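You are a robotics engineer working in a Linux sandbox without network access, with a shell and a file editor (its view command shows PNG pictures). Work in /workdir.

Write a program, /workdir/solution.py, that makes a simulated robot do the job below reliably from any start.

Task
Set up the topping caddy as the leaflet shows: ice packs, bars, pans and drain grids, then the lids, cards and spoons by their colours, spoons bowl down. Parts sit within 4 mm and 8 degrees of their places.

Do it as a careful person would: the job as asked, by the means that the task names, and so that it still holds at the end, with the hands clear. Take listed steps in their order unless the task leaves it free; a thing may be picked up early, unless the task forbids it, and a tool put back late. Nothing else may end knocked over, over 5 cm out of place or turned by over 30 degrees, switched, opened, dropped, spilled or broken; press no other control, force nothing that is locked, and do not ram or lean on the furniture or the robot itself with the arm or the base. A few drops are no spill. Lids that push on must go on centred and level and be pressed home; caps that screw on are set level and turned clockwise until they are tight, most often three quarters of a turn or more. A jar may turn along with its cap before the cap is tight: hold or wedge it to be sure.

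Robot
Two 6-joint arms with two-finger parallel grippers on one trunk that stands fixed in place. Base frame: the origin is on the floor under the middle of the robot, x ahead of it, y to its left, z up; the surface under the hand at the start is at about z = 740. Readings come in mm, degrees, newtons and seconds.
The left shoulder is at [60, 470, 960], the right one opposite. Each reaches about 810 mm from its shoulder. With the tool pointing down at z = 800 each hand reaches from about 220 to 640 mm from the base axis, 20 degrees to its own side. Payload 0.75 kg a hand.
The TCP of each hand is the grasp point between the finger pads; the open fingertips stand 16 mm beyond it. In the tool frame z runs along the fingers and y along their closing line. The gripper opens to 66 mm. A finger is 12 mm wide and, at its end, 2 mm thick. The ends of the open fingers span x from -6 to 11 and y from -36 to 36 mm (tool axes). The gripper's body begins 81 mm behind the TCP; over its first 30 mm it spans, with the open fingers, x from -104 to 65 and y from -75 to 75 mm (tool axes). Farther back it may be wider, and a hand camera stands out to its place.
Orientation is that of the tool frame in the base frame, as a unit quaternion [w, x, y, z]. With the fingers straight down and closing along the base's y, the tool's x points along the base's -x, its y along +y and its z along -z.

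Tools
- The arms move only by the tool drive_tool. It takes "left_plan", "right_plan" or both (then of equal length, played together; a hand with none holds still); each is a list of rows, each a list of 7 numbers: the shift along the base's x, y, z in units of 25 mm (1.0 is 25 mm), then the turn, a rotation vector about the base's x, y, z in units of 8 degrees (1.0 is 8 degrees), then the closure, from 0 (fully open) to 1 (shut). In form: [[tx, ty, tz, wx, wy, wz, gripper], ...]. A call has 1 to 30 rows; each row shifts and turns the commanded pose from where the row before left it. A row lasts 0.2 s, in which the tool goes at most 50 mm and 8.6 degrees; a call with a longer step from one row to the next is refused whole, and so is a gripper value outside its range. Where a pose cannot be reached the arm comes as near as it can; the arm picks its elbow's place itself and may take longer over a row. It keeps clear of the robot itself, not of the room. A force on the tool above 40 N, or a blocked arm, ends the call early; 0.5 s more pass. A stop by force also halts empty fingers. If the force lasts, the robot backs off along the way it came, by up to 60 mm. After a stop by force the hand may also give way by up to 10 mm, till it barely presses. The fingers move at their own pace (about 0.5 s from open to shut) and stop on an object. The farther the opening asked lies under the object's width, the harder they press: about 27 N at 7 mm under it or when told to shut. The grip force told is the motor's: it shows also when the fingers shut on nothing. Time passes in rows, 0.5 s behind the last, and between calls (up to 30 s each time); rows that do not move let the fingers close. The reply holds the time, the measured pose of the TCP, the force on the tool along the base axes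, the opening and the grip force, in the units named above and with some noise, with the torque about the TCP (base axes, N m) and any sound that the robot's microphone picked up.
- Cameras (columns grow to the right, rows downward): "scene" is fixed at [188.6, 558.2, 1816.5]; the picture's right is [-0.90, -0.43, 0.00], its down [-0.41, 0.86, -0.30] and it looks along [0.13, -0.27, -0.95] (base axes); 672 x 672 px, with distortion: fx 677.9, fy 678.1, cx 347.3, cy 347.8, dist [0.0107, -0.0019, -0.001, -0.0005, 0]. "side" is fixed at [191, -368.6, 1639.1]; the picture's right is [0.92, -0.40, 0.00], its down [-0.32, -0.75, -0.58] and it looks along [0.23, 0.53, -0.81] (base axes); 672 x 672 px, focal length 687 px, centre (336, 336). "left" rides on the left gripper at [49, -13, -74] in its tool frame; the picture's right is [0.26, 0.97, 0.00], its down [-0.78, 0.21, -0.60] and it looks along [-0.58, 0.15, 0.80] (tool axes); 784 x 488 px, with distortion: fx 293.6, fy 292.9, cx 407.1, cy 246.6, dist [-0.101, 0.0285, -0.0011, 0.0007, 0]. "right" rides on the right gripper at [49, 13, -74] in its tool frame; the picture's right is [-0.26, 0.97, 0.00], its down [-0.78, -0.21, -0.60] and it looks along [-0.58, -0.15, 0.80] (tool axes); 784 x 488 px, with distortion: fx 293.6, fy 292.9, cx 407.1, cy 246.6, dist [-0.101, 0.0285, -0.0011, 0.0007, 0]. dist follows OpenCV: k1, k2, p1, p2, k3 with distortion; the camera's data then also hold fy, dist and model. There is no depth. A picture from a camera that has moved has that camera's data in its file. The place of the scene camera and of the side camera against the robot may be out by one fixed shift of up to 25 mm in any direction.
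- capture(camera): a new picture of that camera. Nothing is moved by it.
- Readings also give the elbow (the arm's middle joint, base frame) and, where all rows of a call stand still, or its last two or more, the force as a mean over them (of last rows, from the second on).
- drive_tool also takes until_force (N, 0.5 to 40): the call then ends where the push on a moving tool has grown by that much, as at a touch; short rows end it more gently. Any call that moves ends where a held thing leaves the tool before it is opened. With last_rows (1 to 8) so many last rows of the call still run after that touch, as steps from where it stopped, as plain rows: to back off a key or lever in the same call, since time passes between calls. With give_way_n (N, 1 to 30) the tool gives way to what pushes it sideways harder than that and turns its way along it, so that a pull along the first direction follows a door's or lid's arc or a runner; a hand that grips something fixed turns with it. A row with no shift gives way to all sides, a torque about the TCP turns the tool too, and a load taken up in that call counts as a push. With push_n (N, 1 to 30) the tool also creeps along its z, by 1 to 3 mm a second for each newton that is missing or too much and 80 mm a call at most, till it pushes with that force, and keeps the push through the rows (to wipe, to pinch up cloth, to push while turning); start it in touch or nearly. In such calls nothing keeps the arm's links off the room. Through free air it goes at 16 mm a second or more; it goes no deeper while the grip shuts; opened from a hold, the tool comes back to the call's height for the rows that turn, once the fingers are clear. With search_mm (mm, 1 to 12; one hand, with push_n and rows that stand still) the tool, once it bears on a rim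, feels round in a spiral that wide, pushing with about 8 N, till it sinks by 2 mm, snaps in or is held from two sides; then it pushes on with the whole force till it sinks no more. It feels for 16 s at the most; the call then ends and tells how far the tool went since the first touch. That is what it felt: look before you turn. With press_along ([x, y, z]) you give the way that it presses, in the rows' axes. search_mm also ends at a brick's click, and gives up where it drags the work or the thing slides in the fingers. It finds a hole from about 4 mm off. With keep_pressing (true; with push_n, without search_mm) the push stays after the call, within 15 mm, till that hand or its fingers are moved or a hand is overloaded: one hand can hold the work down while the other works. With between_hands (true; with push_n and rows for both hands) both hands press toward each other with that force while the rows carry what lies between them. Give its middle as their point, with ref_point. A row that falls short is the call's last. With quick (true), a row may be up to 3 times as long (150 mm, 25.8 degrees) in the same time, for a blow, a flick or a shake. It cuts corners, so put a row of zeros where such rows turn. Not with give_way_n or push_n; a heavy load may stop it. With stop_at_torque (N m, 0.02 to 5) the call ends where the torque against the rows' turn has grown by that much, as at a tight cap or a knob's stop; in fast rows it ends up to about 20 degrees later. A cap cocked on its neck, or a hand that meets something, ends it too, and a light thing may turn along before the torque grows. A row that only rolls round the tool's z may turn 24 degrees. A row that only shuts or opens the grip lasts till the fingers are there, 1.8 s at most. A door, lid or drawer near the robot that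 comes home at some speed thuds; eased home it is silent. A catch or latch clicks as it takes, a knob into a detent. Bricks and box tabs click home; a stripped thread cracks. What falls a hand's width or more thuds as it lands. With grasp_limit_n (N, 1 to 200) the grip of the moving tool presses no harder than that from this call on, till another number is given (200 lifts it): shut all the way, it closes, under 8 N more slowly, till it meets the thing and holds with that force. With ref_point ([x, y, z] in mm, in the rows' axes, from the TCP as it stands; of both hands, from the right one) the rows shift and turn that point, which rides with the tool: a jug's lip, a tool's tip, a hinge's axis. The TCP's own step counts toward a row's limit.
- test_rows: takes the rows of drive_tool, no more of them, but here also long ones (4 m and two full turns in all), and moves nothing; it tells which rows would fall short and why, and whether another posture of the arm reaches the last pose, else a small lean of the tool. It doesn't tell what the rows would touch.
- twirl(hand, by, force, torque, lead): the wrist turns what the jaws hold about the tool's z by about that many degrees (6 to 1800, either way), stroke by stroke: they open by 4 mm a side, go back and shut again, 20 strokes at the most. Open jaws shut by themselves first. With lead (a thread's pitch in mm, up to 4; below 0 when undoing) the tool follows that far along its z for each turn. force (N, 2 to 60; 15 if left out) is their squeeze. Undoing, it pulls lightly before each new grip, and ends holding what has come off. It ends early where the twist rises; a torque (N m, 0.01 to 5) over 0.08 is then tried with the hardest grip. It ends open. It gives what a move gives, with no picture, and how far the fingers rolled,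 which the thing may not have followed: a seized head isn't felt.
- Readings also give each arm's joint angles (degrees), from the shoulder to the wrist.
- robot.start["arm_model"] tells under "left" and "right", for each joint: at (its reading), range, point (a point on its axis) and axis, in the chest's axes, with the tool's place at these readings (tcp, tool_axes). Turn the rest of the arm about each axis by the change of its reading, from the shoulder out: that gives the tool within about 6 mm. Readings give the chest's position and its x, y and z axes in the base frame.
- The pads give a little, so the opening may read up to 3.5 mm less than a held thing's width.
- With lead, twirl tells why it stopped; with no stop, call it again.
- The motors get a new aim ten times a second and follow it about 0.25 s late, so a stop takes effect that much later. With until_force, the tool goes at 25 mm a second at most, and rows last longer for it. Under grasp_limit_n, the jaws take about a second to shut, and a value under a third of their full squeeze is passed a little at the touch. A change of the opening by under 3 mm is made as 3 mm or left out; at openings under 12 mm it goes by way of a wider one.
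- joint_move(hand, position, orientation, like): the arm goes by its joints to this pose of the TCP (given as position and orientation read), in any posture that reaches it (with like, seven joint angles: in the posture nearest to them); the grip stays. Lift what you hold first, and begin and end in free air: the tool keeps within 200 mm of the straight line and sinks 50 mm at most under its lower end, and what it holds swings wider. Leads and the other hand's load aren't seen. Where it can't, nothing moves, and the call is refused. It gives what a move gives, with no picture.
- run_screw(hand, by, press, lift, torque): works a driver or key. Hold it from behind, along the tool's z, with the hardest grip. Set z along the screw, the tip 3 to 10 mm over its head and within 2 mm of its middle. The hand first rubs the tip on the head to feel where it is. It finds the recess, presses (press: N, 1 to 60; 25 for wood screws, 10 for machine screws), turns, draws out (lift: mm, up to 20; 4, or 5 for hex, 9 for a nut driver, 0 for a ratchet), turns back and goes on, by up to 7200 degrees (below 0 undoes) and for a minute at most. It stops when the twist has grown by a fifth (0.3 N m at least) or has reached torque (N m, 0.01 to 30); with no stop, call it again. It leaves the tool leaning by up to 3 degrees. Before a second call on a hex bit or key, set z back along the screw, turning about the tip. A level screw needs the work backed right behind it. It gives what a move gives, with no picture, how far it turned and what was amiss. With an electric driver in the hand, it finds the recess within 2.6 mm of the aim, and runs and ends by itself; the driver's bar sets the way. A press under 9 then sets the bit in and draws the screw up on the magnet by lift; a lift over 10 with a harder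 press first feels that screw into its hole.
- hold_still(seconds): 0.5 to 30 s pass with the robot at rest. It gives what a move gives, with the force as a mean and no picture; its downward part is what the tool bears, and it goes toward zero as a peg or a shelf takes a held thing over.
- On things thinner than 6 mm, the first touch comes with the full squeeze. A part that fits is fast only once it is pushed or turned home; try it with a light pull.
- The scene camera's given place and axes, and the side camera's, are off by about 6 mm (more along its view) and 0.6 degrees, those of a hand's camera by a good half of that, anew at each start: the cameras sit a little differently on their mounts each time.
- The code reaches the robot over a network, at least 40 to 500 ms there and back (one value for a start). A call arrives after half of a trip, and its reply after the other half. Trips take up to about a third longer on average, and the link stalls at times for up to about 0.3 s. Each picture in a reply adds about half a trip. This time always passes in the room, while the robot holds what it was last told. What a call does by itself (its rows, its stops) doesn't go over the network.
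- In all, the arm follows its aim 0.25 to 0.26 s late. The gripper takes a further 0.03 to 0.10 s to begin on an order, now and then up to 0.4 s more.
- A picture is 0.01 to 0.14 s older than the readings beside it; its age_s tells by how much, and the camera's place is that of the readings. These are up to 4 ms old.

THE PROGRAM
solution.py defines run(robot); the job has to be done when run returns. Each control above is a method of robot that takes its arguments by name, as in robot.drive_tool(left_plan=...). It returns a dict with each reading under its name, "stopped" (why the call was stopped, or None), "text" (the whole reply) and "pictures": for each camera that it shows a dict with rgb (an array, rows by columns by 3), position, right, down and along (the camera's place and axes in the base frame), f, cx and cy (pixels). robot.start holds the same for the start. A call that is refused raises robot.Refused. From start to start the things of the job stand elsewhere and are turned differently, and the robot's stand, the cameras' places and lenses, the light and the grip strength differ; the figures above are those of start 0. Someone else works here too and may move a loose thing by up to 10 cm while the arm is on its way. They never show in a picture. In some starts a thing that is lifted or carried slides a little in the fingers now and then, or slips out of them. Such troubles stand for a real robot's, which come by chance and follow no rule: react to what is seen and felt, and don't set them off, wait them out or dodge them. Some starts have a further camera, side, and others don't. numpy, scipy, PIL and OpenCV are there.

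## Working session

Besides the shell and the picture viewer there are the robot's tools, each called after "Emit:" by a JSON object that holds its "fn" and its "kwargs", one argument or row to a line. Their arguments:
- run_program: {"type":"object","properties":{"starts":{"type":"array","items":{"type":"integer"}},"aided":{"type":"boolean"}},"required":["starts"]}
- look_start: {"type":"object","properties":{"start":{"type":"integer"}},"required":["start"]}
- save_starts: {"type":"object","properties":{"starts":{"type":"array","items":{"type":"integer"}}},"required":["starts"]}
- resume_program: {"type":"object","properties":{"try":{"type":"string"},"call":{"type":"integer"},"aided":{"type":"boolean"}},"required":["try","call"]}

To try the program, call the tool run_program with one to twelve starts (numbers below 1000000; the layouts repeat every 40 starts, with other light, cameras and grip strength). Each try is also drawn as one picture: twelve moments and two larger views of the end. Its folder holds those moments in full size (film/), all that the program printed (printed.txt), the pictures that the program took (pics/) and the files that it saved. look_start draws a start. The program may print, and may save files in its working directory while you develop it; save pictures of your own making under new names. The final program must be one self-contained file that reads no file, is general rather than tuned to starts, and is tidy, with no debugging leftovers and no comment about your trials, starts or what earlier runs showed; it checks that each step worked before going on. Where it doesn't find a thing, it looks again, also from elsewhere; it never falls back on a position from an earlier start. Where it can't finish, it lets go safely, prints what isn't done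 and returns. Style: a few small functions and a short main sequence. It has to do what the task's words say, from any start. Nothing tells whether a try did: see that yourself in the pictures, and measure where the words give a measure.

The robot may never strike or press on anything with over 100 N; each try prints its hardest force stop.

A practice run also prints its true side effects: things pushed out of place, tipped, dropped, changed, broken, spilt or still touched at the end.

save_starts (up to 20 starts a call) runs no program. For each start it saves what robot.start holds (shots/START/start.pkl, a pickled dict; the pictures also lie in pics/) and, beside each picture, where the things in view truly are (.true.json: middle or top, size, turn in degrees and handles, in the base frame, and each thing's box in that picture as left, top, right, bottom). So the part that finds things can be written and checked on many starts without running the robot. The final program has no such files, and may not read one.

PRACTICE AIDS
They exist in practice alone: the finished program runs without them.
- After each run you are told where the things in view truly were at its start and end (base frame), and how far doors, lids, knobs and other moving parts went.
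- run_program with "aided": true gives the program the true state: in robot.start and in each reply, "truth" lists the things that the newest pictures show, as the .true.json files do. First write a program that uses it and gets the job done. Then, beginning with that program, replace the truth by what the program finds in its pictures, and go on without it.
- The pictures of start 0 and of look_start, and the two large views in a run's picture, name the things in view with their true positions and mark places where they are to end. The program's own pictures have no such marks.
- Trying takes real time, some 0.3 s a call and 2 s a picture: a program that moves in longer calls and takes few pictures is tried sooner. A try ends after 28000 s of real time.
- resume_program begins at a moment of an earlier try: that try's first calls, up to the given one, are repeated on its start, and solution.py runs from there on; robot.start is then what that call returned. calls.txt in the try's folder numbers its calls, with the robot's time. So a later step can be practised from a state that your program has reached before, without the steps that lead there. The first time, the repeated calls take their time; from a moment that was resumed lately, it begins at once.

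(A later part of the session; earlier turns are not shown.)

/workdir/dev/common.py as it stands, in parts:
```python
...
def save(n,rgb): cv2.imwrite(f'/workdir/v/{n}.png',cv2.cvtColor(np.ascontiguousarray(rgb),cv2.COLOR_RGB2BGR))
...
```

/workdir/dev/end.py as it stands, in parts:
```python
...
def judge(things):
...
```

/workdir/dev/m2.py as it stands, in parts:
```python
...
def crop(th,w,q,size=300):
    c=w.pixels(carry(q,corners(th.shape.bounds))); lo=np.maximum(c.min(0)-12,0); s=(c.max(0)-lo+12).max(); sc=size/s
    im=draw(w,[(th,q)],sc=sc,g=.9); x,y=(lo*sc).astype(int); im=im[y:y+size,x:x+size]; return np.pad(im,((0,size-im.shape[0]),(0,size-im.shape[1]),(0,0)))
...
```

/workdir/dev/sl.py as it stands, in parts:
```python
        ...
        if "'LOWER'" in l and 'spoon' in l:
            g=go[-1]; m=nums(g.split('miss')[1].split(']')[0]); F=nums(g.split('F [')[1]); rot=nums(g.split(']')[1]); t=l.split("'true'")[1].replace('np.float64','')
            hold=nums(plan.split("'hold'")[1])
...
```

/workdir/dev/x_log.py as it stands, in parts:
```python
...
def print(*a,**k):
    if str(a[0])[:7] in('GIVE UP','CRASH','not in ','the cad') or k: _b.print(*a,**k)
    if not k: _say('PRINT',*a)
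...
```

View /workdir/runs/039_start2108/film.png

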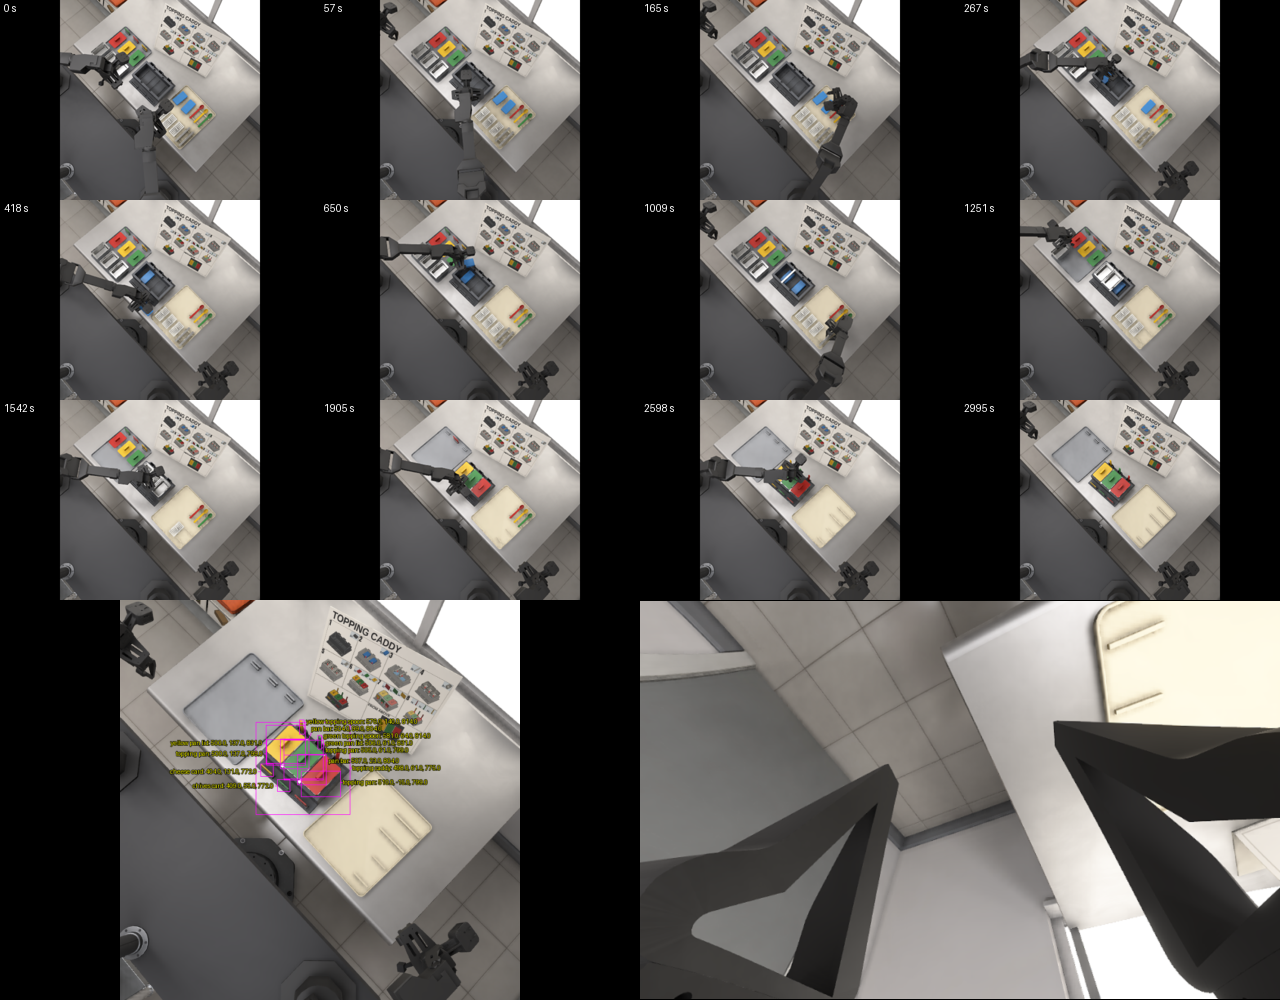

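Emit:
{"fn": "run_program", "kwargs": {
  "starts": [2168,2169,2173,2177,2179,2180,2181,2185,2187,2188,2191,2197]
}}

```text
start 2168: the program ran to its end; ended at 2080 s after 899 calls; force stops 0; side effects: none; picture: runs/041_start2168/film.png
truly, at the start (base frame, mm): topping caddy middle [515.0, 102.0, 775.0], turned -88.0 degrees; ice pack middle [612.0, -96.0, 754.0], turned -95.0 degrees; pan bar middle [457.0, -272.0, 756.0], turned -92.0 degrees; ice pack middle [610.0, -174.0, 754.0], turned -89.0 degrees; pan bar middle [456.0, -308.0, 756.0], turned -92.0 degrees; topping pan middle [458.0, 509.0, 769.0], turned -90.0 degrees; drain grid middle [457.0, -90.0, 758.0], turned -92.0 degrees; yellow pan lid middle [599.0, 415.0, 758.0], turned -90.0 degrees; cheese card middle [689.0, 327.0, 764.0], turned -90.0 degrees; yellow topping spoon middle [625.0, -273.0, 753.0], turned 88.0 degrees; topping pan middle [458.0, 415.0, 769.0], turned -90.0 degrees; drain grid middle [456.0, -156.0, 758.0], turned -92.0 degrees; green pan lid middle [599.0, 321.0, 758.0], turned -90.0 degrees; chives card middle [689.0, 503.0, 764.0], turned -90.0 degrees; green topping spoon middle [624.0, -311.0, 753.0], turned 88.0 degrees; topping pan middle [458.0, 321.0, 769.0], turned -90.0 degrees
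truly, at the end (base frame, mm): topping caddy middle [483.0, 128.0, 775.0], turned -86.0 degrees; ice pack middle [486.0, 178.0, 762.0], turned 94.0 degrees; pan bar middle [488.0, 167.0, 804.0], turned -86.0 degrees; ice pack middle [493.0, 79.0, 762.0], turned 95.0 degrees; pan bar middle [492.0, 91.0, 804.0], turned 94.0 degrees; topping pan middle [494.0, 53.0, 799.0], turned 94.0 degrees; drain grid middle [486.0, 204.0, 792.0], turned -85.0 degrees; yellow pan lid middle [485.0, 203.0, 831.0], turned -86.0 degrees; cheese card middle [389.0, 197.0, 772.0], turned -86.0 degrees; yellow topping spoon middle [560.0, 209.0, 814.0], turned -86.0 degrees; topping pan middle [489.0, 129.0, 799.0], turned 94.0 degrees; drain grid middle [488.0, 128.0, 792.0], turned -86.0 degrees; green pan lid middle [488.0, 128.0, 831.0], turned -86.0 degrees; chives card middle [394.0, 123.0, 772.0], turned 94.0 degrees; green topping spoon middle [567.0, 133.0, 814.0], turned -86.0 degrees; topping pan middle [484.0, 204.0, 799.0], turned -86.0 degrees
the green spoon does not sit right
the green spoon does not sit right
the red spoon does not sit right
the green spoon does not sit right
the red spoon does not sit right
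the caddy is set up

start 2169: the program ran to its end; ended at 1945 s after 868 calls; force stops 0; side effects: none; picture: runs/041_start2169/film.png
truly, at the start (base frame, mm): topping caddy middle [479.0, 102.0, 775.0], turned 15.0 degrees; ice pack middle [570.0, -92.0, 754.0], turned -92.0 degrees; pan bar middle [423.0, -274.0, 756.0], turned -89.0 degrees; ice pack middle [571.0, -170.0, 754.0], turned -86.0 degrees; pan bar middle [392.0, -345.0, 755.0], turned 119.0 degrees; topping pan middle [404.0, 512.0, 769.0], turned -91.0 degrees; drain grid middle [415.0, -92.0, 758.0], turned -89.0 degrees; yellow pan lid middle [543.0, 414.0, 758.0], turned -91.0 degrees; cheese card middle [631.0, 324.0, 764.0], turned -91.0 degrees; yellow topping spoon middle [590.0, -267.0, 753.0], turned 91.0 degrees; topping pan middle [402.0, 418.0, 769.0], turned -91.0 degrees; drain grid middle [416.0, -158.0, 758.0], turned -89.0 degrees; green pan lid middle [541.0, 320.0, 758.0], turned -91.0 degrees; chives card middle [635.0, 500.0, 764.0], turned -91.0 degrees; green topping spoon middle [591.0, -305.0, 753.0], turned 91.0 degrees; topping pan middle [400.0, 324.0, 769.0], turned -91.0 degrees
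truly, at the end (base frame, mm): topping caddy middle [448.0, 128.0, 775.0], turned 14.0 degrees; ice pack middle [399.0, 124.0, 762.0], turned -165.0 degrees; pan bar middle [410.0, 127.0, 804.0], turned -165.0 degrees; ice pack middle [496.0, 148.0, 762.0], turned -165.0 degrees; pan bar middle [484.0, 145.0, 804.0], turned 14.0 degrees; topping pan middle [521.0, 154.0, 799.0], turned 15.0 degrees; drain grid middle [374.0, 118.0, 792.0], turned 15.0 degrees; yellow pan lid middle [374.0, 116.0, 831.0], turned -165.0 degrees; cheese card middle [397.0, 23.0, 772.0], turned 14.0 degrees; yellow topping spoon middle [354.0, 190.0, 814.0], turned 15.0 degrees; topping pan middle [448.0, 137.0, 799.0], turned 15.0 degrees; drain grid middle [449.0, 138.0, 792.0], turned 15.0 degrees; green pan lid middle [449.0, 137.0, 831.0], turned -165.0 degrees; chives card middle [470.0, 42.0, 772.0], turned -166.0 degrees; green topping spoon middle [428.0, 209.0, 815.0], turned 14.0 degrees; topping pan middle [373.0, 117.0, 799.0], turned 15.0 degrees
the bar did not go in
the bar did not go in
the pan does not sit right
the green lid did not go in
the red spoon does not sit right
the green spoon does not sit right
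the caddy is set up

start 2173: the program ran to its end; ended at 2054 s after 831 calls; force stops 0; side effects: none; picture: runs/041_start2173/film.png
truly, at the start (base frame, mm): topping caddy middle [517.0, 116.0, 775.0], turned -81.0 degrees; ice pack middle [564.0, -100.0, 754.0], turned -92.0 degrees; pan bar middle [415.0, -281.0, 756.0], turned -89.0 degrees; ice pack middle [564.0, -178.0, 754.0], turned -86.0 degrees; pan bar middle [443.0, -326.0, 757.0], turned 110.0 degrees; topping pan middle [405.0, 510.0, 769.0], turned -89.0 degrees; drain grid middle [409.0, -99.0, 758.0], turned -89.0 degrees; yellow pan lid middle [548.0, 418.0, 758.0], turned -89.0 degrees; cheese card middle [639.0, 332.0, 764.0], turned -89.0 degrees; yellow topping spoon middle [583.0, -275.0, 753.0], turned 91.0 degrees; topping pan middle [407.0, 416.0, 769.0], turned -89.0 degrees; drain grid middle [409.0, -165.0, 758.0], turned -89.0 degrees; green pan lid middle [549.0, 324.0, 758.0], turned -89.0 degrees; chives card middle [636.0, 508.0, 764.0], turned -89.0 degrees; green topping spoon middle [583.0, -313.0, 753.0], turned 91.0 degrees; topping pan middle [408.0, 322.0, 769.0], turned -89.0 degrees
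truly, at the end (base frame, mm): topping caddy middle [524.0, 100.0, 775.0], turned -78.0 degrees; ice pack middle [521.0, 151.0, 762.0], turned 102.0 degrees; pan bar middle [523.0, 139.0, 804.0], turned 102.0 degrees; ice pack middle [543.0, 53.0, 762.0], turned 102.0 degrees; pan bar middle [538.0, 64.0, 804.0], turned -78.0 degrees; topping pan middle [546.0, 27.0, 799.0], turned 101.0 degrees; drain grid middle [515.0, 174.0, 792.0], turned -79.0 degrees; yellow pan lid middle [516.0, 176.0, 831.0], turned -78.0 degrees; cheese card middle [421.0, 156.0, 772.0], turned -78.0 degrees; yellow topping spoon middle [588.0, 190.0, 815.0], turned -79.0 degrees; topping pan middle [531.0, 102.0, 799.0], turned 102.0 degrees; drain grid middle [532.0, 101.0, 792.0], turned 102.0 degrees; green pan lid middle [532.0, 102.0, 831.0], turned -78.0 degrees; chives card middle [436.0, 83.0, 772.0], turned -78.0 degrees; green topping spoon middle [605.0, 116.0, 814.0], turned -78.0 degrees; topping pan middle [516.0, 176.0, 799.0], turned -78.0 degrees
the caddy has been moved
the pan does not sit right
the red spoon does not sit right
the caddy is set up

start 2177: the program ran to its end; ended at 2334 s after 951 calls; force stops 0; side effects: none; picture: runs/041_start2177/film.png
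truly, at the start (base frame, mm): topping caddy middle [499.0, 71.0, 775.0], turned -84.0 degrees; ice pack middle [564.0, -124.0, 754.0], turned -90.0 degrees; pan bar middle [423.0, -311.0, 756.0], turned -87.0 degrees; ice pack middle [568.0, -202.0, 754.0], turned -84.0 degrees; pan bar middle [371.0, -382.0, 756.0], turned 52.0 degrees; topping pan middle [408.0, 459.0, 769.0], turned -90.0 degrees; drain grid middle [409.0, -129.0, 758.0], turned -87.0 degrees; yellow pan lid middle [549.0, 365.0, 758.0], turned -90.0 degrees; cheese card middle [639.0, 277.0, 764.0], turned -90.0 degrees; yellow topping spoon middle [590.0, -299.0, 753.0], turned 93.0 degrees; topping pan middle [408.0, 365.0, 769.0], turned -90.0 degrees; drain grid middle [412.0, -195.0, 758.0], turned -87.0 degrees; green pan lid middle [549.0, 271.0, 758.0], turned -90.0 degrees; chives card middle [639.0, 453.0, 764.0], turned -90.0 degrees; green topping spoon middle [592.0, -337.0, 753.0], turned 93.0 degrees; topping pan middle [408.0, 271.0, 769.0], turned -90.0 degrees
truly, at the end (base frame, mm): topping caddy middle [465.0, 89.0, 775.0], turned -82.0 degrees; ice pack middle [466.0, 141.0, 762.0], turned 98.0 degrees; pan bar middle [466.0, 128.0, 804.0], turned 98.0 degrees; ice pack middle [480.0, 39.0, 762.0], turned 99.0 degrees; pan bar middle [479.0, 53.0, 804.0], turned -82.0 degrees; topping pan middle [484.0, 16.0, 799.0], turned 98.0 degrees; drain grid middle [461.0, 164.0, 792.0], turned -80.0 degrees; yellow pan lid middle [461.0, 164.0, 831.0], turned -81.0 degrees; cheese card middle [366.0, 151.0, 772.0], turned 98.0 degrees; yellow topping spoon middle [537.0, 174.0, 814.0], turned -82.0 degrees; topping pan middle [473.0, 90.0, 799.0], turned 98.0 degrees;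 drain grid middle [475.0, 91.0, 792.0], turned -82.0 degrees; green pan lid middle [473.0, 89.0, 831.0], turned -82.0 degrees; chives card middle [377.0, 76.0, 772.0], turned -81.0 degrees; green topping spoon middle [549.0, 99.0, 814.0], turned -82.0 degrees; topping pan middle [461.0, 165.0, 799.0], turned -81.0 degrees
the drain grid did not go in
the green card did not go in
the fingers met something at the red card
the red spoon does not sit right
the green lid does not sit right
the green lid did not go in
the red spoon does not sit right
the red spoon does not sit right
the caddy is set up

start 2179: the program ran to its end; ended at 2339 s after 1035 calls; force stops 0; side effects: none; picture: runs/041_start2179/film.png
truly, at the start (base frame, mm): topping caddy middle [551.0, 167.0, 775.0], turned 99.0 degrees; ice pack middle [617.0, -45.0, 754.0], turned -93.0 degrees; pan bar middle [467.0, -225.0, 756.0], turned -90.0 degrees; ice pack middle [617.0, -123.0, 754.0], turned -87.0 degrees; pan bar middle [415.0, -305.0, 746.0], turned -87.0 degrees; topping pan middle [458.0, 559.0, 769.0], turned -90.0 degrees; drain grid middle [462.0, -43.0, 758.0], turned -90.0 degrees; yellow pan lid middle [599.0, 465.0, 758.0], turned -90.0 degrees; cheese card middle [689.0, 377.0, 764.0], turned -90.0 degrees; yellow topping spoon middle [634.0, -221.0, 753.0], turned 90.0 degrees; topping pan middle [458.0, 465.0, 769.0], turned -90.0 degrees; drain grid middle [462.0, -109.0, 758.0], turned -90.0 degrees; green pan lid middle [599.0, 371.0, 758.0], turned -90.0 degrees; chives card middle [689.0, 553.0, 764.0], turned -90.0 degrees; green topping spoon middle [634.0, -259.0, 753.0], turned 90.0 degrees; topping pan middle [458.0, 371.0, 769.0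], turned -90.0 degrees
truly, at the end (base frame, mm): topping caddy middle [516.0, 186.0, 775.0], turned 100.0 degrees; ice pack middle [520.0, 135.0, 762.0], turned 101.0 degrees; pan bar middle [517.0, 147.0, 804.0], turned 100.0 degrees; ice pack middle [502.0, 232.0, 762.0], turned 100.0 degrees; pan bar middle [502.0, 222.0, 804.0], turned 101.0 degrees; topping pan middle [496.0, 260.0, 799.0], turned 101.0 degrees; drain grid middle [522.0, 109.0, 792.0], turned -78.0 degrees; yellow pan lid middle [523.0, 110.0, 831.0], turned -79.0 degrees; cheese card middle [617.0, 126.0, 772.0], turned -80.0 degrees; yellow topping spoon middle [448.0, 97.0, 814.0], turned 101.0 degrees; topping pan middle [509.0, 185.0, 799.0], turned 101.0 degrees; drain grid middle [509.0, 182.0, 792.0], turned -79.0 degrees; green pan lid middle [508.0, 185.0, 831.0], turned -79.0 degrees; chives card middle [603.0, 202.0, 772.0], turned 101.0 degrees; green topping spoon middle [435.0, 172.0, 815.0], turned 101.0 degrees; topping pan middle [523.0, 111.0, 799.0], turned 101.0 degrees
the bar did not go in
the pan slipped out of the left hand
the drain grid is not where it was
the yellow card did not go in
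the red spoon did not go in
the red spoon did not go in
the red spoon does not sit right
the yellow spoon does not sit right
the green spoon does not sit right
the red spoon does not sit right
the caddy is set up

start 2180: the program ran to its end; ended at 2024 s after 909 calls; force stops 0; side effects: none; picture: runs/041_start2180/film.png
truly, at the start (base frame, mm): topping caddy middle [529.0, 116.0, 775.0], turned 89.0 degrees; ice pack middle [568.0, -84.0, 754.0], turned -91.0 degrees; pan bar middle [426.0, -269.0, 756.0], turned -88.0 degrees; ice pack middle [572.0, -161.0, 754.0], turned -85.0 degrees; pan bar middle [427.0, -305.0, 756.0], turned -88.0 degrees; topping pan middle [408.0, 509.0, 769.0], turned -90.0 degrees; drain grid middle [414.0, -88.0, 758.0], turned -88.0 degrees; yellow pan lid middle [549.0, 415.0, 758.0], turned -90.0 degrees; cheese card middle [639.0, 327.0, 764.0], turned -90.0 degrees; yellow topping spoon middle [593.0, -259.0, 753.0], turned 92.0 degrees; topping pan middle [408.0, 415.0, 769.0], turned -90.0 degrees; drain grid middle [416.0, -154.0, 758.0], turned -88.0 degrees; green pan lid middle [549.0, 321.0, 758.0], turned -90.0 degrees; chives card middle [639.0, 503.0, 764.0], turned -90.0 degrees; green topping spoon middle [594.0, -297.0, 753.0], turned 92.0 degrees; topping pan middle [408.0, 321.0, 769.0], turned -90.0 degrees
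truly, at the end (base frame, mm): topping caddy middle [497.0, 142.0, 775.0], turned 89.0 degrees; ice pack middle [491.0, 92.0, 762.0], turned -91.0 degrees; pan bar middle [489.0, 104.0, 804.0], turned -91.0 degrees; ice pack middle [491.0, 192.0, 762.0], turned -91.0 degrees; pan bar middle [490.0, 181.0, 804.0], turned -91.0 degrees; topping pan middle [492.0, 219.0, 799.0], turned 89.0 degrees; drain grid middle [489.0, 64.0, 792.0], turned -91.0 degrees; yellow pan lid middle [489.0, 66.0, 831.0], turned -91.0 degrees; cheese card middle [585.0, 65.0, 772.0], turned -90.0 degrees; yellow topping spoon middle [413.0, 68.0, 814.0], turned 90.0 degrees; topping pan middle [490.0, 143.0, 799.0], turned 89.0 degrees; drain grid middle [491.0, 142.0, 792.0], turned -91.0 degrees; green pan lid middle [490.0, 142.0, 831.0], turned -91.0 degrees; chives card middle [586.0, 142.0, 772.0], turned 89.0 degrees; green topping spoon middle [414.0, 144.0, 814.0], turned 89.0 degrees; topping pan middle [489.0, 66.0, 799.0], turned -91.0 degrees
the bar did not go in
the pan slipped out of the left hand
the drain grid does not sit right
the yellow lid has slid in the fingers
the fingers met something at the red card
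the yellow spoon does not sit right
the red spoon does not sit right
the red spoon does not sit right
the caddy is set up

start 2181: the program ran to its end; ended at 1990 s after 884 calls; force stops 0; side effects: none; picture: runs/041_start2181/film.png
truly, at the start (base frame, mm): topping caddy middle [479.0, 95.0, 775.0], turned -175.0 degrees; ice pack middle [580.0, -114.0, 754.0], turned -98.0 degrees; pan bar middle [415.0, -281.0, 756.0], turned -95.0 degrees; ice pack middle [573.0, -192.0, 754.0], turned -92.0 degrees; pan bar middle [413.0, -347.0, 746.0], turned -94.0 degrees; topping pan middle [408.0, 509.0, 769.0], turned -90.0 degrees; drain grid middle [426.0, -99.0, 758.0], turned -95.0 degrees; yellow pan lid middle [549.0, 415.0, 758.0], turned -90.0 degrees; cheese card middle [639.0, 327.0, 764.0], turned -90.0 degrees; yellow topping spoon middle [582.0, -291.0, 753.0], turned 85.0 degrees; topping pan middle [408.0, 415.0, 769.0], turned -90.0 degrees; drain grid middle [420.0, -165.0, 758.0], turned -95.0 degrees; green pan lid middle [549.0, 321.0, 758.0], turned -90.0 degrees; chives card middle [639.0, 503.0, 764.0], turned -90.0 degrees; green topping spoon middle [579.0, -329.0, 753.0], turned 85.0 degrees; topping pan middle [408.0, 321.0, 769.0], turned -90.0 degrees
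truly, at the end (base frame, mm): topping caddy middle [450.0, 122.0, 775.0], turned -176.0 degrees; ice pack middle [500.0, 118.0, 762.0], turned -176.0 degrees; pan bar middle [488.0, 119.0, 804.0], turned -176.0 degrees; ice pack middle [399.0, 110.0, 762.0], turned -176.0 degrees; pan bar middle [412.0, 112.0, 804.0], turned -86.0 degrees; topping pan middle [373.0, 111.0, 799.0], turned -176.0 degrees; drain grid middle [527.0, 121.0, 792.0], turned 4.0 degrees; yellow pan lid middle [527.0, 121.0, 831.0], turned -176.0 degrees; cheese card middle [520.0, 217.0, 772.0], turned 4.0 degrees; yellow topping spoon middle [532.0, 44.0, 814.0], turned -176.0 degrees; topping pan middle [449.0, 116.0, 799.0], turned 4.0 degrees; drain grid middle [451.0, 117.0, 792.0], turned 3.0 degrees; green pan lid middle [450.0, 116.0, 831.0], turned -176.0 degrees; chives card middle [443.0, 211.0, 772.0], turned -176.0 degrees; green topping spoon middle [455.0, 39.0, 814.0], turned -176.0 degrees; topping pan middle [526.0, 121.0, 799.0], turned 4.0 degrees
the fingers did not get a good hold of the bar
the yellow card did not go in
the yellow card did not go in
the yellow card did not go in
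the yellow card did not go in
the caddy is set up

start 2185: the program ran to its end; ended at 2328 s after 891 calls; force stops 0; side effects: none; picture: runs/041_start2185/film.png
truly, at the start (base frame, mm): topping caddy middle [554.0, 159.0, 775.0], turned -77.0 degrees; ice pack middle [611.0, -53.0, 754.0], turned -89.0 degrees; pan bar middle [473.0, -243.0, 756.0], turned -86.0 degrees; ice pack middle [616.0, -131.0, 754.0], turned -83.0 degrees; pan bar middle [419.0, -294.0, 757.0], turned -75.0 degrees; topping pan middle [458.0, 559.0, 769.0], turned -90.0 degrees; drain grid middle [456.0, -62.0, 758.0], turned -86.0 degrees; yellow pan lid middle [599.0, 465.0, 758.0], turned -90.0 degrees; cheese card middle [689.0, 377.0, 764.0], turned -90.0 degrees; yellow topping spoon middle [640.0, -228.0, 753.0], turned 94.0 degrees; topping pan middle [458.0, 465.0, 769.0], turned -90.0 degrees; drain grid middle [460.0, -128.0, 758.0], turned -86.0 degrees; green pan lid middle [599.0, 371.0, 758.0], turned -90.0 degrees; chives card middle [689.0, 553.0, 764.0], turned -90.0 degrees; green topping spoon middle [642.0, -266.0, 753.0], turned 94.0 degrees; topping pan middle [458.0, 371.0, 769.0], turned -90.0 degrees
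truly, at the end (base frame, mm): topping caddy middle [522.0, 180.0, 775.0], turned -74.0 degrees; ice pack middle [515.0, 228.0, 762.0], turned 107.0 degrees; pan bar middle [539.0, 145.0, 804.0], turned 107.0 degrees; ice pack middle [544.0, 135.0, 762.0], turned 107.0 degrees; pan bar middle [519.0, 218.0, 804.0], turned 107.0 degrees; topping pan middle [549.0, 109.0, 799.0], turned 107.0 degrees; drain grid middle [508.0, 253.0, 792.0], turned -74.0 degrees; yellow pan lid middle [507.0, 255.0, 831.0], turned -74.0 degrees; cheese card middle [416.0, 227.0, 772.0], turned -74.0 degrees; yellow topping spoon middle [581.0, 275.0, 814.0], turned -74.0 degrees; topping pan middle [528.0, 182.0, 799.0], turned 107.0 degrees; drain grid middle [528.0, 181.0, 792.0], turned -73.0 degrees; green pan lid middle [529.0, 181.0, 831.0], turned -73.0 degrees; chives card middle [437.0, 154.0, 772.0], turned 106.0 degrees; green topping spoon middle [603.0, 202.0, 814.0], turned -74.0 degrees; topping pan middle [507.0, 255.0, 799.0], turned -74.0 degrees
no hand gets at the bar, if it lies as it seems
the green card did not go in
the green card did not go in
the green card did not go in
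the caddy is set up

start 2187: the program ran to its end; ended at 1854 s after 837 calls; force stops 0; side effects: none; picture: runs/041_start2187/film.png
truly, at the start (base frame, mm): topping caddy middle [464.0, 93.0, 775.0], turned 11.0 degrees; ice pack middle [575.0, -110.0, 754.0], turned -92.0 degrees; pan bar middle [427.0, -293.0, 756.0], turned -89.0 degrees; ice pack middle [622.0, -192.0, 754.0], turned 92.0 degrees; pan bar middle [381.0, -343.0, 758.0], turned -108.0 degrees; topping pan middle [408.0, 509.0, 769.0], turned -90.0 degrees; drain grid middle [420.0, -111.0, 758.0], turned -89.0 degrees; yellow pan lid middle [549.0, 415.0, 758.0], turned -90.0 degrees; cheese card middle [639.0, 327.0, 764.0], turned -90.0 degrees; yellow topping spoon middle [595.0, -286.0, 753.0], turned 91.0 degrees; topping pan middle [408.0, 415.0, 769.0], turned -90.0 degrees; drain grid middle [421.0, -177.0, 758.0], turned -89.0 degrees; green pan lid middle [549.0, 321.0, 758.0], turned -90.0 degrees; chives card middle [639.0, 503.0, 764.0], turned -90.0 degrees; green topping spoon middle [595.0, -324.0, 753.0], turned 91.0 degrees; topping pan middle [408.0, 321.0, 769.0], turned -90.0 degrees
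truly, at the end (base frame, mm): topping caddy middle [435.0, 124.0, 775.0], turned 11.0 degrees; ice pack middle [384.0, 121.0, 762.0], turned 11.0 degrees; pan bar middle [397.0, 123.0, 804.0], turned 11.0 degrees; ice pack middle [481.0, 140.0, 762.0], turned -169.0 degrees; pan bar middle [471.0, 139.0, 804.0], turned -169.0 degrees; topping pan middle [506.0, 146.0, 799.0], turned 11.0 degrees; drain grid middle [359.0, 120.0, 792.0], turned -169.0 degrees; yellow pan lid middle [358.0, 118.0, 832.0], turned -170.0 degrees; cheese card middle [378.0, 22.0, 772.0], turned 11.0 degrees; yellow topping spoon middle [343.0, 191.0, 814.0], turned 11.0 degrees; topping pan middle [434.0, 133.0, 799.0], turned 11.0 degrees; drain grid middle [435.0, 132.0, 792.0], turned 11.0 degrees; green pan lid middle [435.0, 133.0, 831.0], turned -169.0 degrees; chives card middle [451.0, 36.0, 772.0], turned -169.0 degrees; green topping spoon middle [417.0, 206.0, 814.0], turned 11.0 degrees; topping pan middle [358.0, 118.0, 799.0], turned 11.0 degrees
the bar did not go in
the bar did not go in
the bar did not go in
the green spoon does not sit right
the caddy is set up

start 2188: the program ran to its end; ended at 3348 s after 1319 calls; force stops 0; side effects: none; picture: runs/041_start2188/film.png
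truly, at the start (base frame, mm): topping caddy middle [503.0, 59.0, 775.0], turned -89.0 degrees; ice pack middle [565.0, -142.0, 754.0], turned -95.0 degrees; pan bar middle [410.0, -318.0, 756.0], turned -92.0 degrees; ice pack middle [563.0, -220.0, 754.0], turned -89.0 degrees; pan bar middle [409.0, -354.0, 756.0], turned -92.0 degrees; topping pan middle [408.0, 459.0, 769.0], turned -90.0 degrees; drain grid middle [410.0, -136.0, 758.0], turned -92.0 degrees; yellow pan lid middle [549.0, 365.0, 758.0], turned -90.0 degrees; cheese card middle [639.0, 277.0, 764.0], turned -90.0 degrees; yellow topping spoon middle [577.0, -319.0, 753.0], turned 88.0 degrees; topping pan middle [408.0, 365.0, 769.0], turned -90.0 degrees; drain grid middle [408.0, -202.0, 758.0], turned -92.0 degrees; green pan lid middle [549.0, 271.0, 758.0], turned -90.0 degrees; chives card middle [639.0, 453.0, 764.0], turned -90.0 degrees; green topping spoon middle [576.0, -357.0, 753.0], turned 88.0 degrees; topping pan middle [408.0, 271.0, 769.0], turned -90.0 degrees
truly, at the end (base frame, mm): topping caddy middle [519.0, 92.0, 775.0], turned -84.0 degrees; ice pack middle [522.0, 142.0, 762.0], turned 96.0 degrees; pan bar middle [523.0, 131.0, 804.0], turned 96.0 degrees; ice pack middle [531.0, 45.0, 762.0], turned 96.0 degrees; pan bar middle [531.0, 55.0, 804.0], turned 96.0 degrees; topping pan middle [535.0, 17.0, 799.0], turned 95.0 degrees; drain grid middle [516.0, 167.0, 792.0], turned 96.0 degrees; yellow pan lid middle [518.0, 166.0, 831.0], turned -83.0 degrees; cheese card middle [422.0, 156.0, 772.0], turned -84.0 degrees; yellow topping spoon middle [594.0, 175.0, 814.0], turned -83.0 degrees; topping pan middle [526.0, 92.0, 799.0], turned -84.0 degrees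; drain grid middle [526.0, 92.0, 792.0], turned 96.0 degrees; green pan lid middle [527.0, 92.0, 831.0], turned -84.0 degrees; chives card middle [431.0, 82.0, 772.0], turned -84.0 degrees; green topping spoon middle [603.0, 100.0, 814.0], turned -75.0 degrees; topping pan middle [517.0, 167.0, 799.0], turned -83.0 degrees
the caddy has been moved
the bar does not sit right
the bar did not go in
the bar did not go in
the bar did not go in
the bar did not go in
the pan does not sit right
the red spoon does not sit right
the left arm did not get through: out of reach
the red spoon does not sit right
the red spoon is not seen from close by
the fingers met something at the red spoon
the red lid does not sit right
the yellow spoon does not sit right
the fingers met something at the yellow spoon
the yellow spoon does not sit right
the green spoon does not sit right
the red spoon does not sit right
the yellow spoon does not sit right
the caddy is set up

start 2191: the program ran to its end; ended at 2442 s after 999 calls; force stops 0; side effects: none; picture: runs/041_start2191/film.png
truly, at the start (base frame, mm): topping caddy middle [557.0, 201.0, 775.0], turned -175.0 degrees; ice pack middle [617.0, 5.0, 754.0], turned -93.0 degrees; pan bar middle [467.0, -175.0, 756.0], turned -90.0 degrees; ice pack middle [617.0, -73.0, 754.0], turned -87.0 degrees; pan bar middle [490.0, -250.0, 746.0], turned -82.0 degrees; topping pan middle [458.0, 609.0, 769.0], turned -90.0 degrees; drain grid middle [485.0, 39.0, 760.0], turned 101.0 degrees; yellow pan lid middle [599.0, 515.0, 758.0], turned -90.0 degrees; cheese card middle [689.0, 427.0, 764.0], turned -90.0 degrees; yellow topping spoon middle [634.0, -171.0, 753.0], turned 90.0 degrees; topping pan middle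 [458.0, 515.0, 769.0], turned -90.0 degrees; drain grid middle [462.0, -59.0, 758.0], turned -90.0 degrees; green pan lid middle [599.0, 421.0, 758.0], turned -90.0 degrees; chives card middle [689.0, 603.0, 764.0], turned -90.0 degrees; green topping spoon middle [634.0, -209.0, 753.0], turned 90.0 degrees; topping pan middle [458.0, 421.0, 769.0], turned -90.0 degrees
truly, at the end (base frame, mm): topping caddy middle [522.0, 220.0, 775.0], turned -176.0 degrees; ice pack middle [573.0, 216.0, 762.0], turned -176.0 degrees; pan bar middle [561.0, 215.0, 804.0], turned 4.0 degrees; ice pack middle [471.0, 211.0, 762.0], turned 4.0 degrees; pan bar middle [484.0, 211.0, 804.0], turned 4.0 degrees; topping pan middle [446.0, 208.0, 799.0], turned -176.0 degrees; drain grid middle [600.0, 217.0, 792.0], turned -176.0 degrees; yellow pan lid middle [599.0, 215.0, 831.0], turned -176.0 degrees; cheese card middle [592.0, 314.0, 772.0], turned -176.0 degrees; yellow topping spoon middle [604.0, 144.0, 815.0], turned -176.0 degrees; topping pan middle [521.0, 213.0, 799.0], turned -177.0 degrees; drain grid middle [523.0, 215.0, 792.0], turned 4.0 degrees; green pan lid middle [522.0, 214.0, 831.0], turned -177.0 degrees; chives card middle [517.0, 309.0, 772.0], turned -176.0 degrees; green topping spoon middle [529.0, 137.0, 814.0], turned -175.0 degrees; topping pan middle [598.0, 216.0, 799.0], turned 4.0 degrees
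the green lid has slid in the fingers
the red card does not sit right
the yellow spoon does not sit right
the green spoon does not sit right
the green spoon does not sit right
the red spoon does not sit right
the yellow lid does not sit right
the yellow spoon does not sit right
the yellow lid does not sit right
the caddy is set up

start 2197: the program ran to its end; ended at 1969 s after 864 calls; force stops 0; side effects: none; picture: runs/041_start2197/film.png
truly, at the start (base frame, mm): topping caddy middle [492.0, 76.0, 775.0], turned -176.0 degrees; ice pack middle [568.0, -145.0, 754.0], turned -94.0 degrees; pan bar middle [414.0, -321.0, 756.0], turned -91.0 degrees; ice pack middle [566.0, -223.0, 754.0], turned -88.0 degrees; pan bar middle [413.0, -357.0, 756.0], turned -91.0 degrees; topping pan middle [408.0, 459.0, 769.0], turned -90.0 degrees; drain grid middle [413.0, -139.0, 758.0], turned -91.0 degrees; yellow pan lid middle [549.0, 365.0, 758.0], turned -90.0 degrees; cheese card middle [639.0, 277.0, 764.0], turned -90.0 degrees; yellow topping spoon middle [581.0, -321.0, 753.0], turned 89.0 degrees; topping pan middle [408.0, 365.0, 769.0], turned -90.0 degrees; drain grid middle [412.0, -205.0, 758.0], turned -91.0 degrees; green pan lid middle [549.0, 271.0, 758.0], turned -90.0 degrees; chives card middle [639.0, 453.0, 764.0], turned -90.0 degrees; green topping spoon middle [580.0, -359.0, 753.0], turned 89.0 degrees; topping pan middle [408.0, 271.0, 769.0], turned -90.0 degrees
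truly, at the end (base frame, mm): topping caddy middle [456.0, 59.0, 775.0], turned -178.0 degrees; ice pack middle [504.0, 55.0, 762.0], turned -178.0 degrees; pan bar middle [494.0, 55.0, 804.0], turned -177.0 degrees; ice pack middle [405.0, 52.0, 762.0], turned 3.0 degrees; pan bar middle [418.0, 51.0, 804.0], turned 2.0 degrees; topping pan middle [379.0, 49.0, 799.0], turned 2.0 degrees; drain grid middle [532.0, 55.0, 792.0], turned 1.0 degrees; yellow pan lid middle [532.0, 55.0, 831.0], turned -178.0 degrees; cheese card middle [527.0, 152.0, 772.0], turned 2.0 degrees; yellow topping spoon middle [534.0, -21.0, 814.0], turned -178.0 degrees; topping pan middle [455.0, 52.0, 799.0], turned 2.0 degrees; drain grid middle [455.0, 53.0, 792.0], turned -178.0 degrees; green pan lid middle [456.0, 52.0, 831.0], turned -178.0 degrees; chives card middle [451.0, 148.0, 772.0], turned -178.0 degrees; green topping spoon middle [461.0, -24.0, 814.0], turned -178.0 degrees; topping pan middle [532.0, 54.0, 799.0], turned 2.0 degrees
the left arm did not get through: stopped in row 8 (left hand): the arm was blocked (hand on something outside); the commanded pose is now the measured one
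the caddy has been moved
the bar slipped out of the right hand
the yellow spoon has slid in the fingers
the fingers met something at the yellow spoon
the left arm is held up
the caddy is set up
```

```bash
cd /workdir; cp solution.py dev/solution_041.py; cat > dev/j41.py <<'E'
import numpy as np
from end import judge,R
N=['caddy','ice','bar','ice','bar','topping pan','grid','yellow pan lid','cheese','yellow topping','topping pan','grid','green pan lid','chives','green topping','topping pan']
D={
2168:"483 128 775 -86;486 178 762 94;488 167 804 -86;493 79 762 95;492 91 804 94;494 53 799 94;486 204 792 -85;485 203 831 -86;389 197 772 -86;560 209 814 -86;489 129 799 94;488 128 792 -86;488 128 831 -86;394 123 772 94;567 133 814 -86;484 204 799 -86",
2169:"448 128 775 14;399 124 762 -165;410 127 804 -165;496 148 762 -165;484 145 804 14;521 154 799 15;374 118 792 15;374 116 831 -165;397 23 772 14;354 190 814 15;448 137 799 15;449 138 792 15;449 137 831 -165;470 42 772 -166;428 209 815 14;373 117 799 15",
2173:"524 100 775 -78;521 151 762 102;523 139 804 102;543 53 762 102;538 64 804 -78;546 27 799 101;515 174 792 -79;516 176 831 -78;421 156 772 -78;588 190 815 -79;531 102 799 102;532 101 792 102;532 102 831 -78;436 83 772 -78;605 116 814 -78;516 176 799 -78",
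2177:"465 89 775 -82;466 141 762 98;466 128 804 98;480 39 762 99;479 53 804 -82;484 16 799 98;461 164 792 -80;461 164 831 -81;366 151 772 98;537 174 814 -82;473 90 799 98;475 91 792 -82;473 89 831 -82;377 76 772 -81;549 99 814 -82;461 165 799 -81",
2179:"516 186 775 100;520 135 762 101;517 147 804 100;502 232 762 100;502 222 804 101;496 260 799 101;522 109 792 -78;523 110 831 -79;617 126 772 -80;448 97 814 101;509 185 799 101;509 182 792 -79;508 185 831 -79;603 202 772 101;435 172 815 101;523 111 799 101",
2180:"497 142 775 89;491 92 762 -91;489 104 804 -91;491 192 762 -91;490 181 804 -91;492 219 799 89;489 64 792 -91;489 66 831 -91;585 65 772 -90;413 68 814 90;490 143 799 89;491 142 792 -91;490 142 831 -91;586 142 772 89;414 144 814 89;489 66 799 -91",
2181:"450 122 775 -176;500 118 762 -176;488 119 804 -176;399 110 762 -176;412 112 804 -86;373 111 799 -176;527 121 792 4;527 121 831 -176;520 217 772 4;532 44 814 -176;449 116 799 4;451 117 792 3;450 116 831 -176;443 211 772 -176;455 39 814 -176;526 121 799 4",
2185:"522 180 775 -74;515 228 762 107;539 145 804 107;544 135 762 107;519 218 804 107;549 109 799 107;508 253 792 -74;507 255 831 -74;416 227 772 -74;581 275 814 -74;528 182 799 107;528 181 792 -73;529 181 831 -73;437 154 772 106;603 202 814 -74;507 255 799 -74",
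2187:"435 124 775 11;384 121 762 11;397 123 804 11;481 140 762 -169;471 139 804 -169;506 146 799 11;359 120 792 -169;358 118 832 -170;378 22 772 11;343 191 814 11;434 133 799 11;435 132 792 11;435 133 831 -169;451 36 772 -169;417 206 814 11;358 118 799 11",
2188:"519 92 775 -84;522 142 762 96;523 131 804 96;531 45 762 96;531 55 804 96;535 17 799 95;516 167 792 96;518 166 831 -83;422 156 772 -84;594 175 814 -83;526 92 799 -84;526 92 792 96;527 92 831 -84;431 82 772 -84;603 100 814 -75;517 167 799 -83",
2191:"522 220 775 -176;573 216 762 -176;561 215 804 4;471 211 762 4;484 211 804 4;446 208 799 -176;600 217 792 -176;599 215 831 -176;592 314 772 -176;604 144 815 -176;521 213 799 -177;523 215 792 4;522 214 831 -177;517 309 772 -176;529 137 814 -175;598 216 799 4",
2197:"456 59 775 -178;504 55 762 -178;494 55 804 -177;405 52 762 3;418 51 804 2;379 49 799 2;532 55 792 1;532 55 831 -178;527 152 772 2;534 -21 814 -178;455 52 799 2;455 53 792 -178;456 52 831 -178;451 148 772 -178;461 -24 814 -178;532 54 799 2"}
for s,t in D.items():
    rows=[list(map(float,r.split())) for r in t.split(';')]
    print(s,judge([(n,np.array(r[:3]),r[3]) for n,r in zip(N,rows)]))
E
cd dev; python j41.py | sed 's/np.float64//g'; cd ..; grep -n -v "capture$\|drive_tool$" runs/041_start2197/calls.txt | head -5; python - <<'E'
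import glob,os
from PIL import Image,ImageDraw
runs=sorted(glob.glob('runs/041_start*'))
W=Image.new('RGB',(4*400,3*400))
for i,r in enumerate(runs):
    im=Image.open(sorted(glob.glob(r+'/film/11_*'))[0]).convert('RGB').crop((190,70,470,350)).resize((400,400),Image.LANCZOS)
    ImageDraw.Draw(im).text((5,5),r[-4:],fill=(255,0,255)); W.paste(im,(400*(i%4),400*(i//4)))
W.save('/tmp/e.png')
ps=sorted(glob.glob('runs/041_start2197/pics/*.png'),key=lambda f:int(os.path.basename(f).split('_')[0]))[26:38]
W=Image.new('RGB',(4*470,3*292))
for j,p in enumerate(ps):
    im=Image.open(p).convert('RGB').resize((470,292),Image.LANCZOS); ImageDraw.Draw(im).text((5,278),os.path.basename(p),fill=(255,0,255)); W.paste(im,(470*(j%4),292*(j//4)))
W.save('/tmp/f.png')
E
```

```text
2168 n 15  worst 3.2 mm (green topping)  turn 1 (ice)  over3: [('green topping', (3.2), [])]
2169 n 15  worst 4.2 mm (grid)  turn 1 (ice)  over3: [('grid', (4.2), []), ('green pan lid', (3.5), [])]
2173 n 15  worst 1.9 mm (green topping)  turn 1 (topping pan)  over3: []
2177 n 15  worst 3.9 mm (green topping)  turn 2 (grid)  over3: [('grid', (3.2), []), ('green topping', (3.9), [])]
2179 n 15  worst 2.8 mm (grid)  turn 2 (grid)  over3: []
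2180 n 15  worst 2.2 mm (grid)  turn 1 (cheese)  over3: []
2181 n 15  worst 2.5 mm (yellow topping)  turn 90 (bar)  over3: []
2185 n 15  worst 3.1 mm (green topping)  turn 1 (ice)  over3: [('green topping', (3.1), [])]
2187 n 15  worst 3.6 mm (grid)  turn 1 (yellow pan lid)  over3: [('grid', (3.6), []), ('green topping', (3.5), [])]
2188 n 15  worst 3.4 mm (green topping)  turn 9 (green topping)  over3: [('green topping', (3.4), [])]
2191 n 15  worst 3.4 mm (yellow pan lid)  turn 1 (topping pan)  over3: [('yellow pan lid', (3.4), [])]
2197 n 15  worst 3.0 mm (green topping)  turn 1 (bar)  over3: []
```

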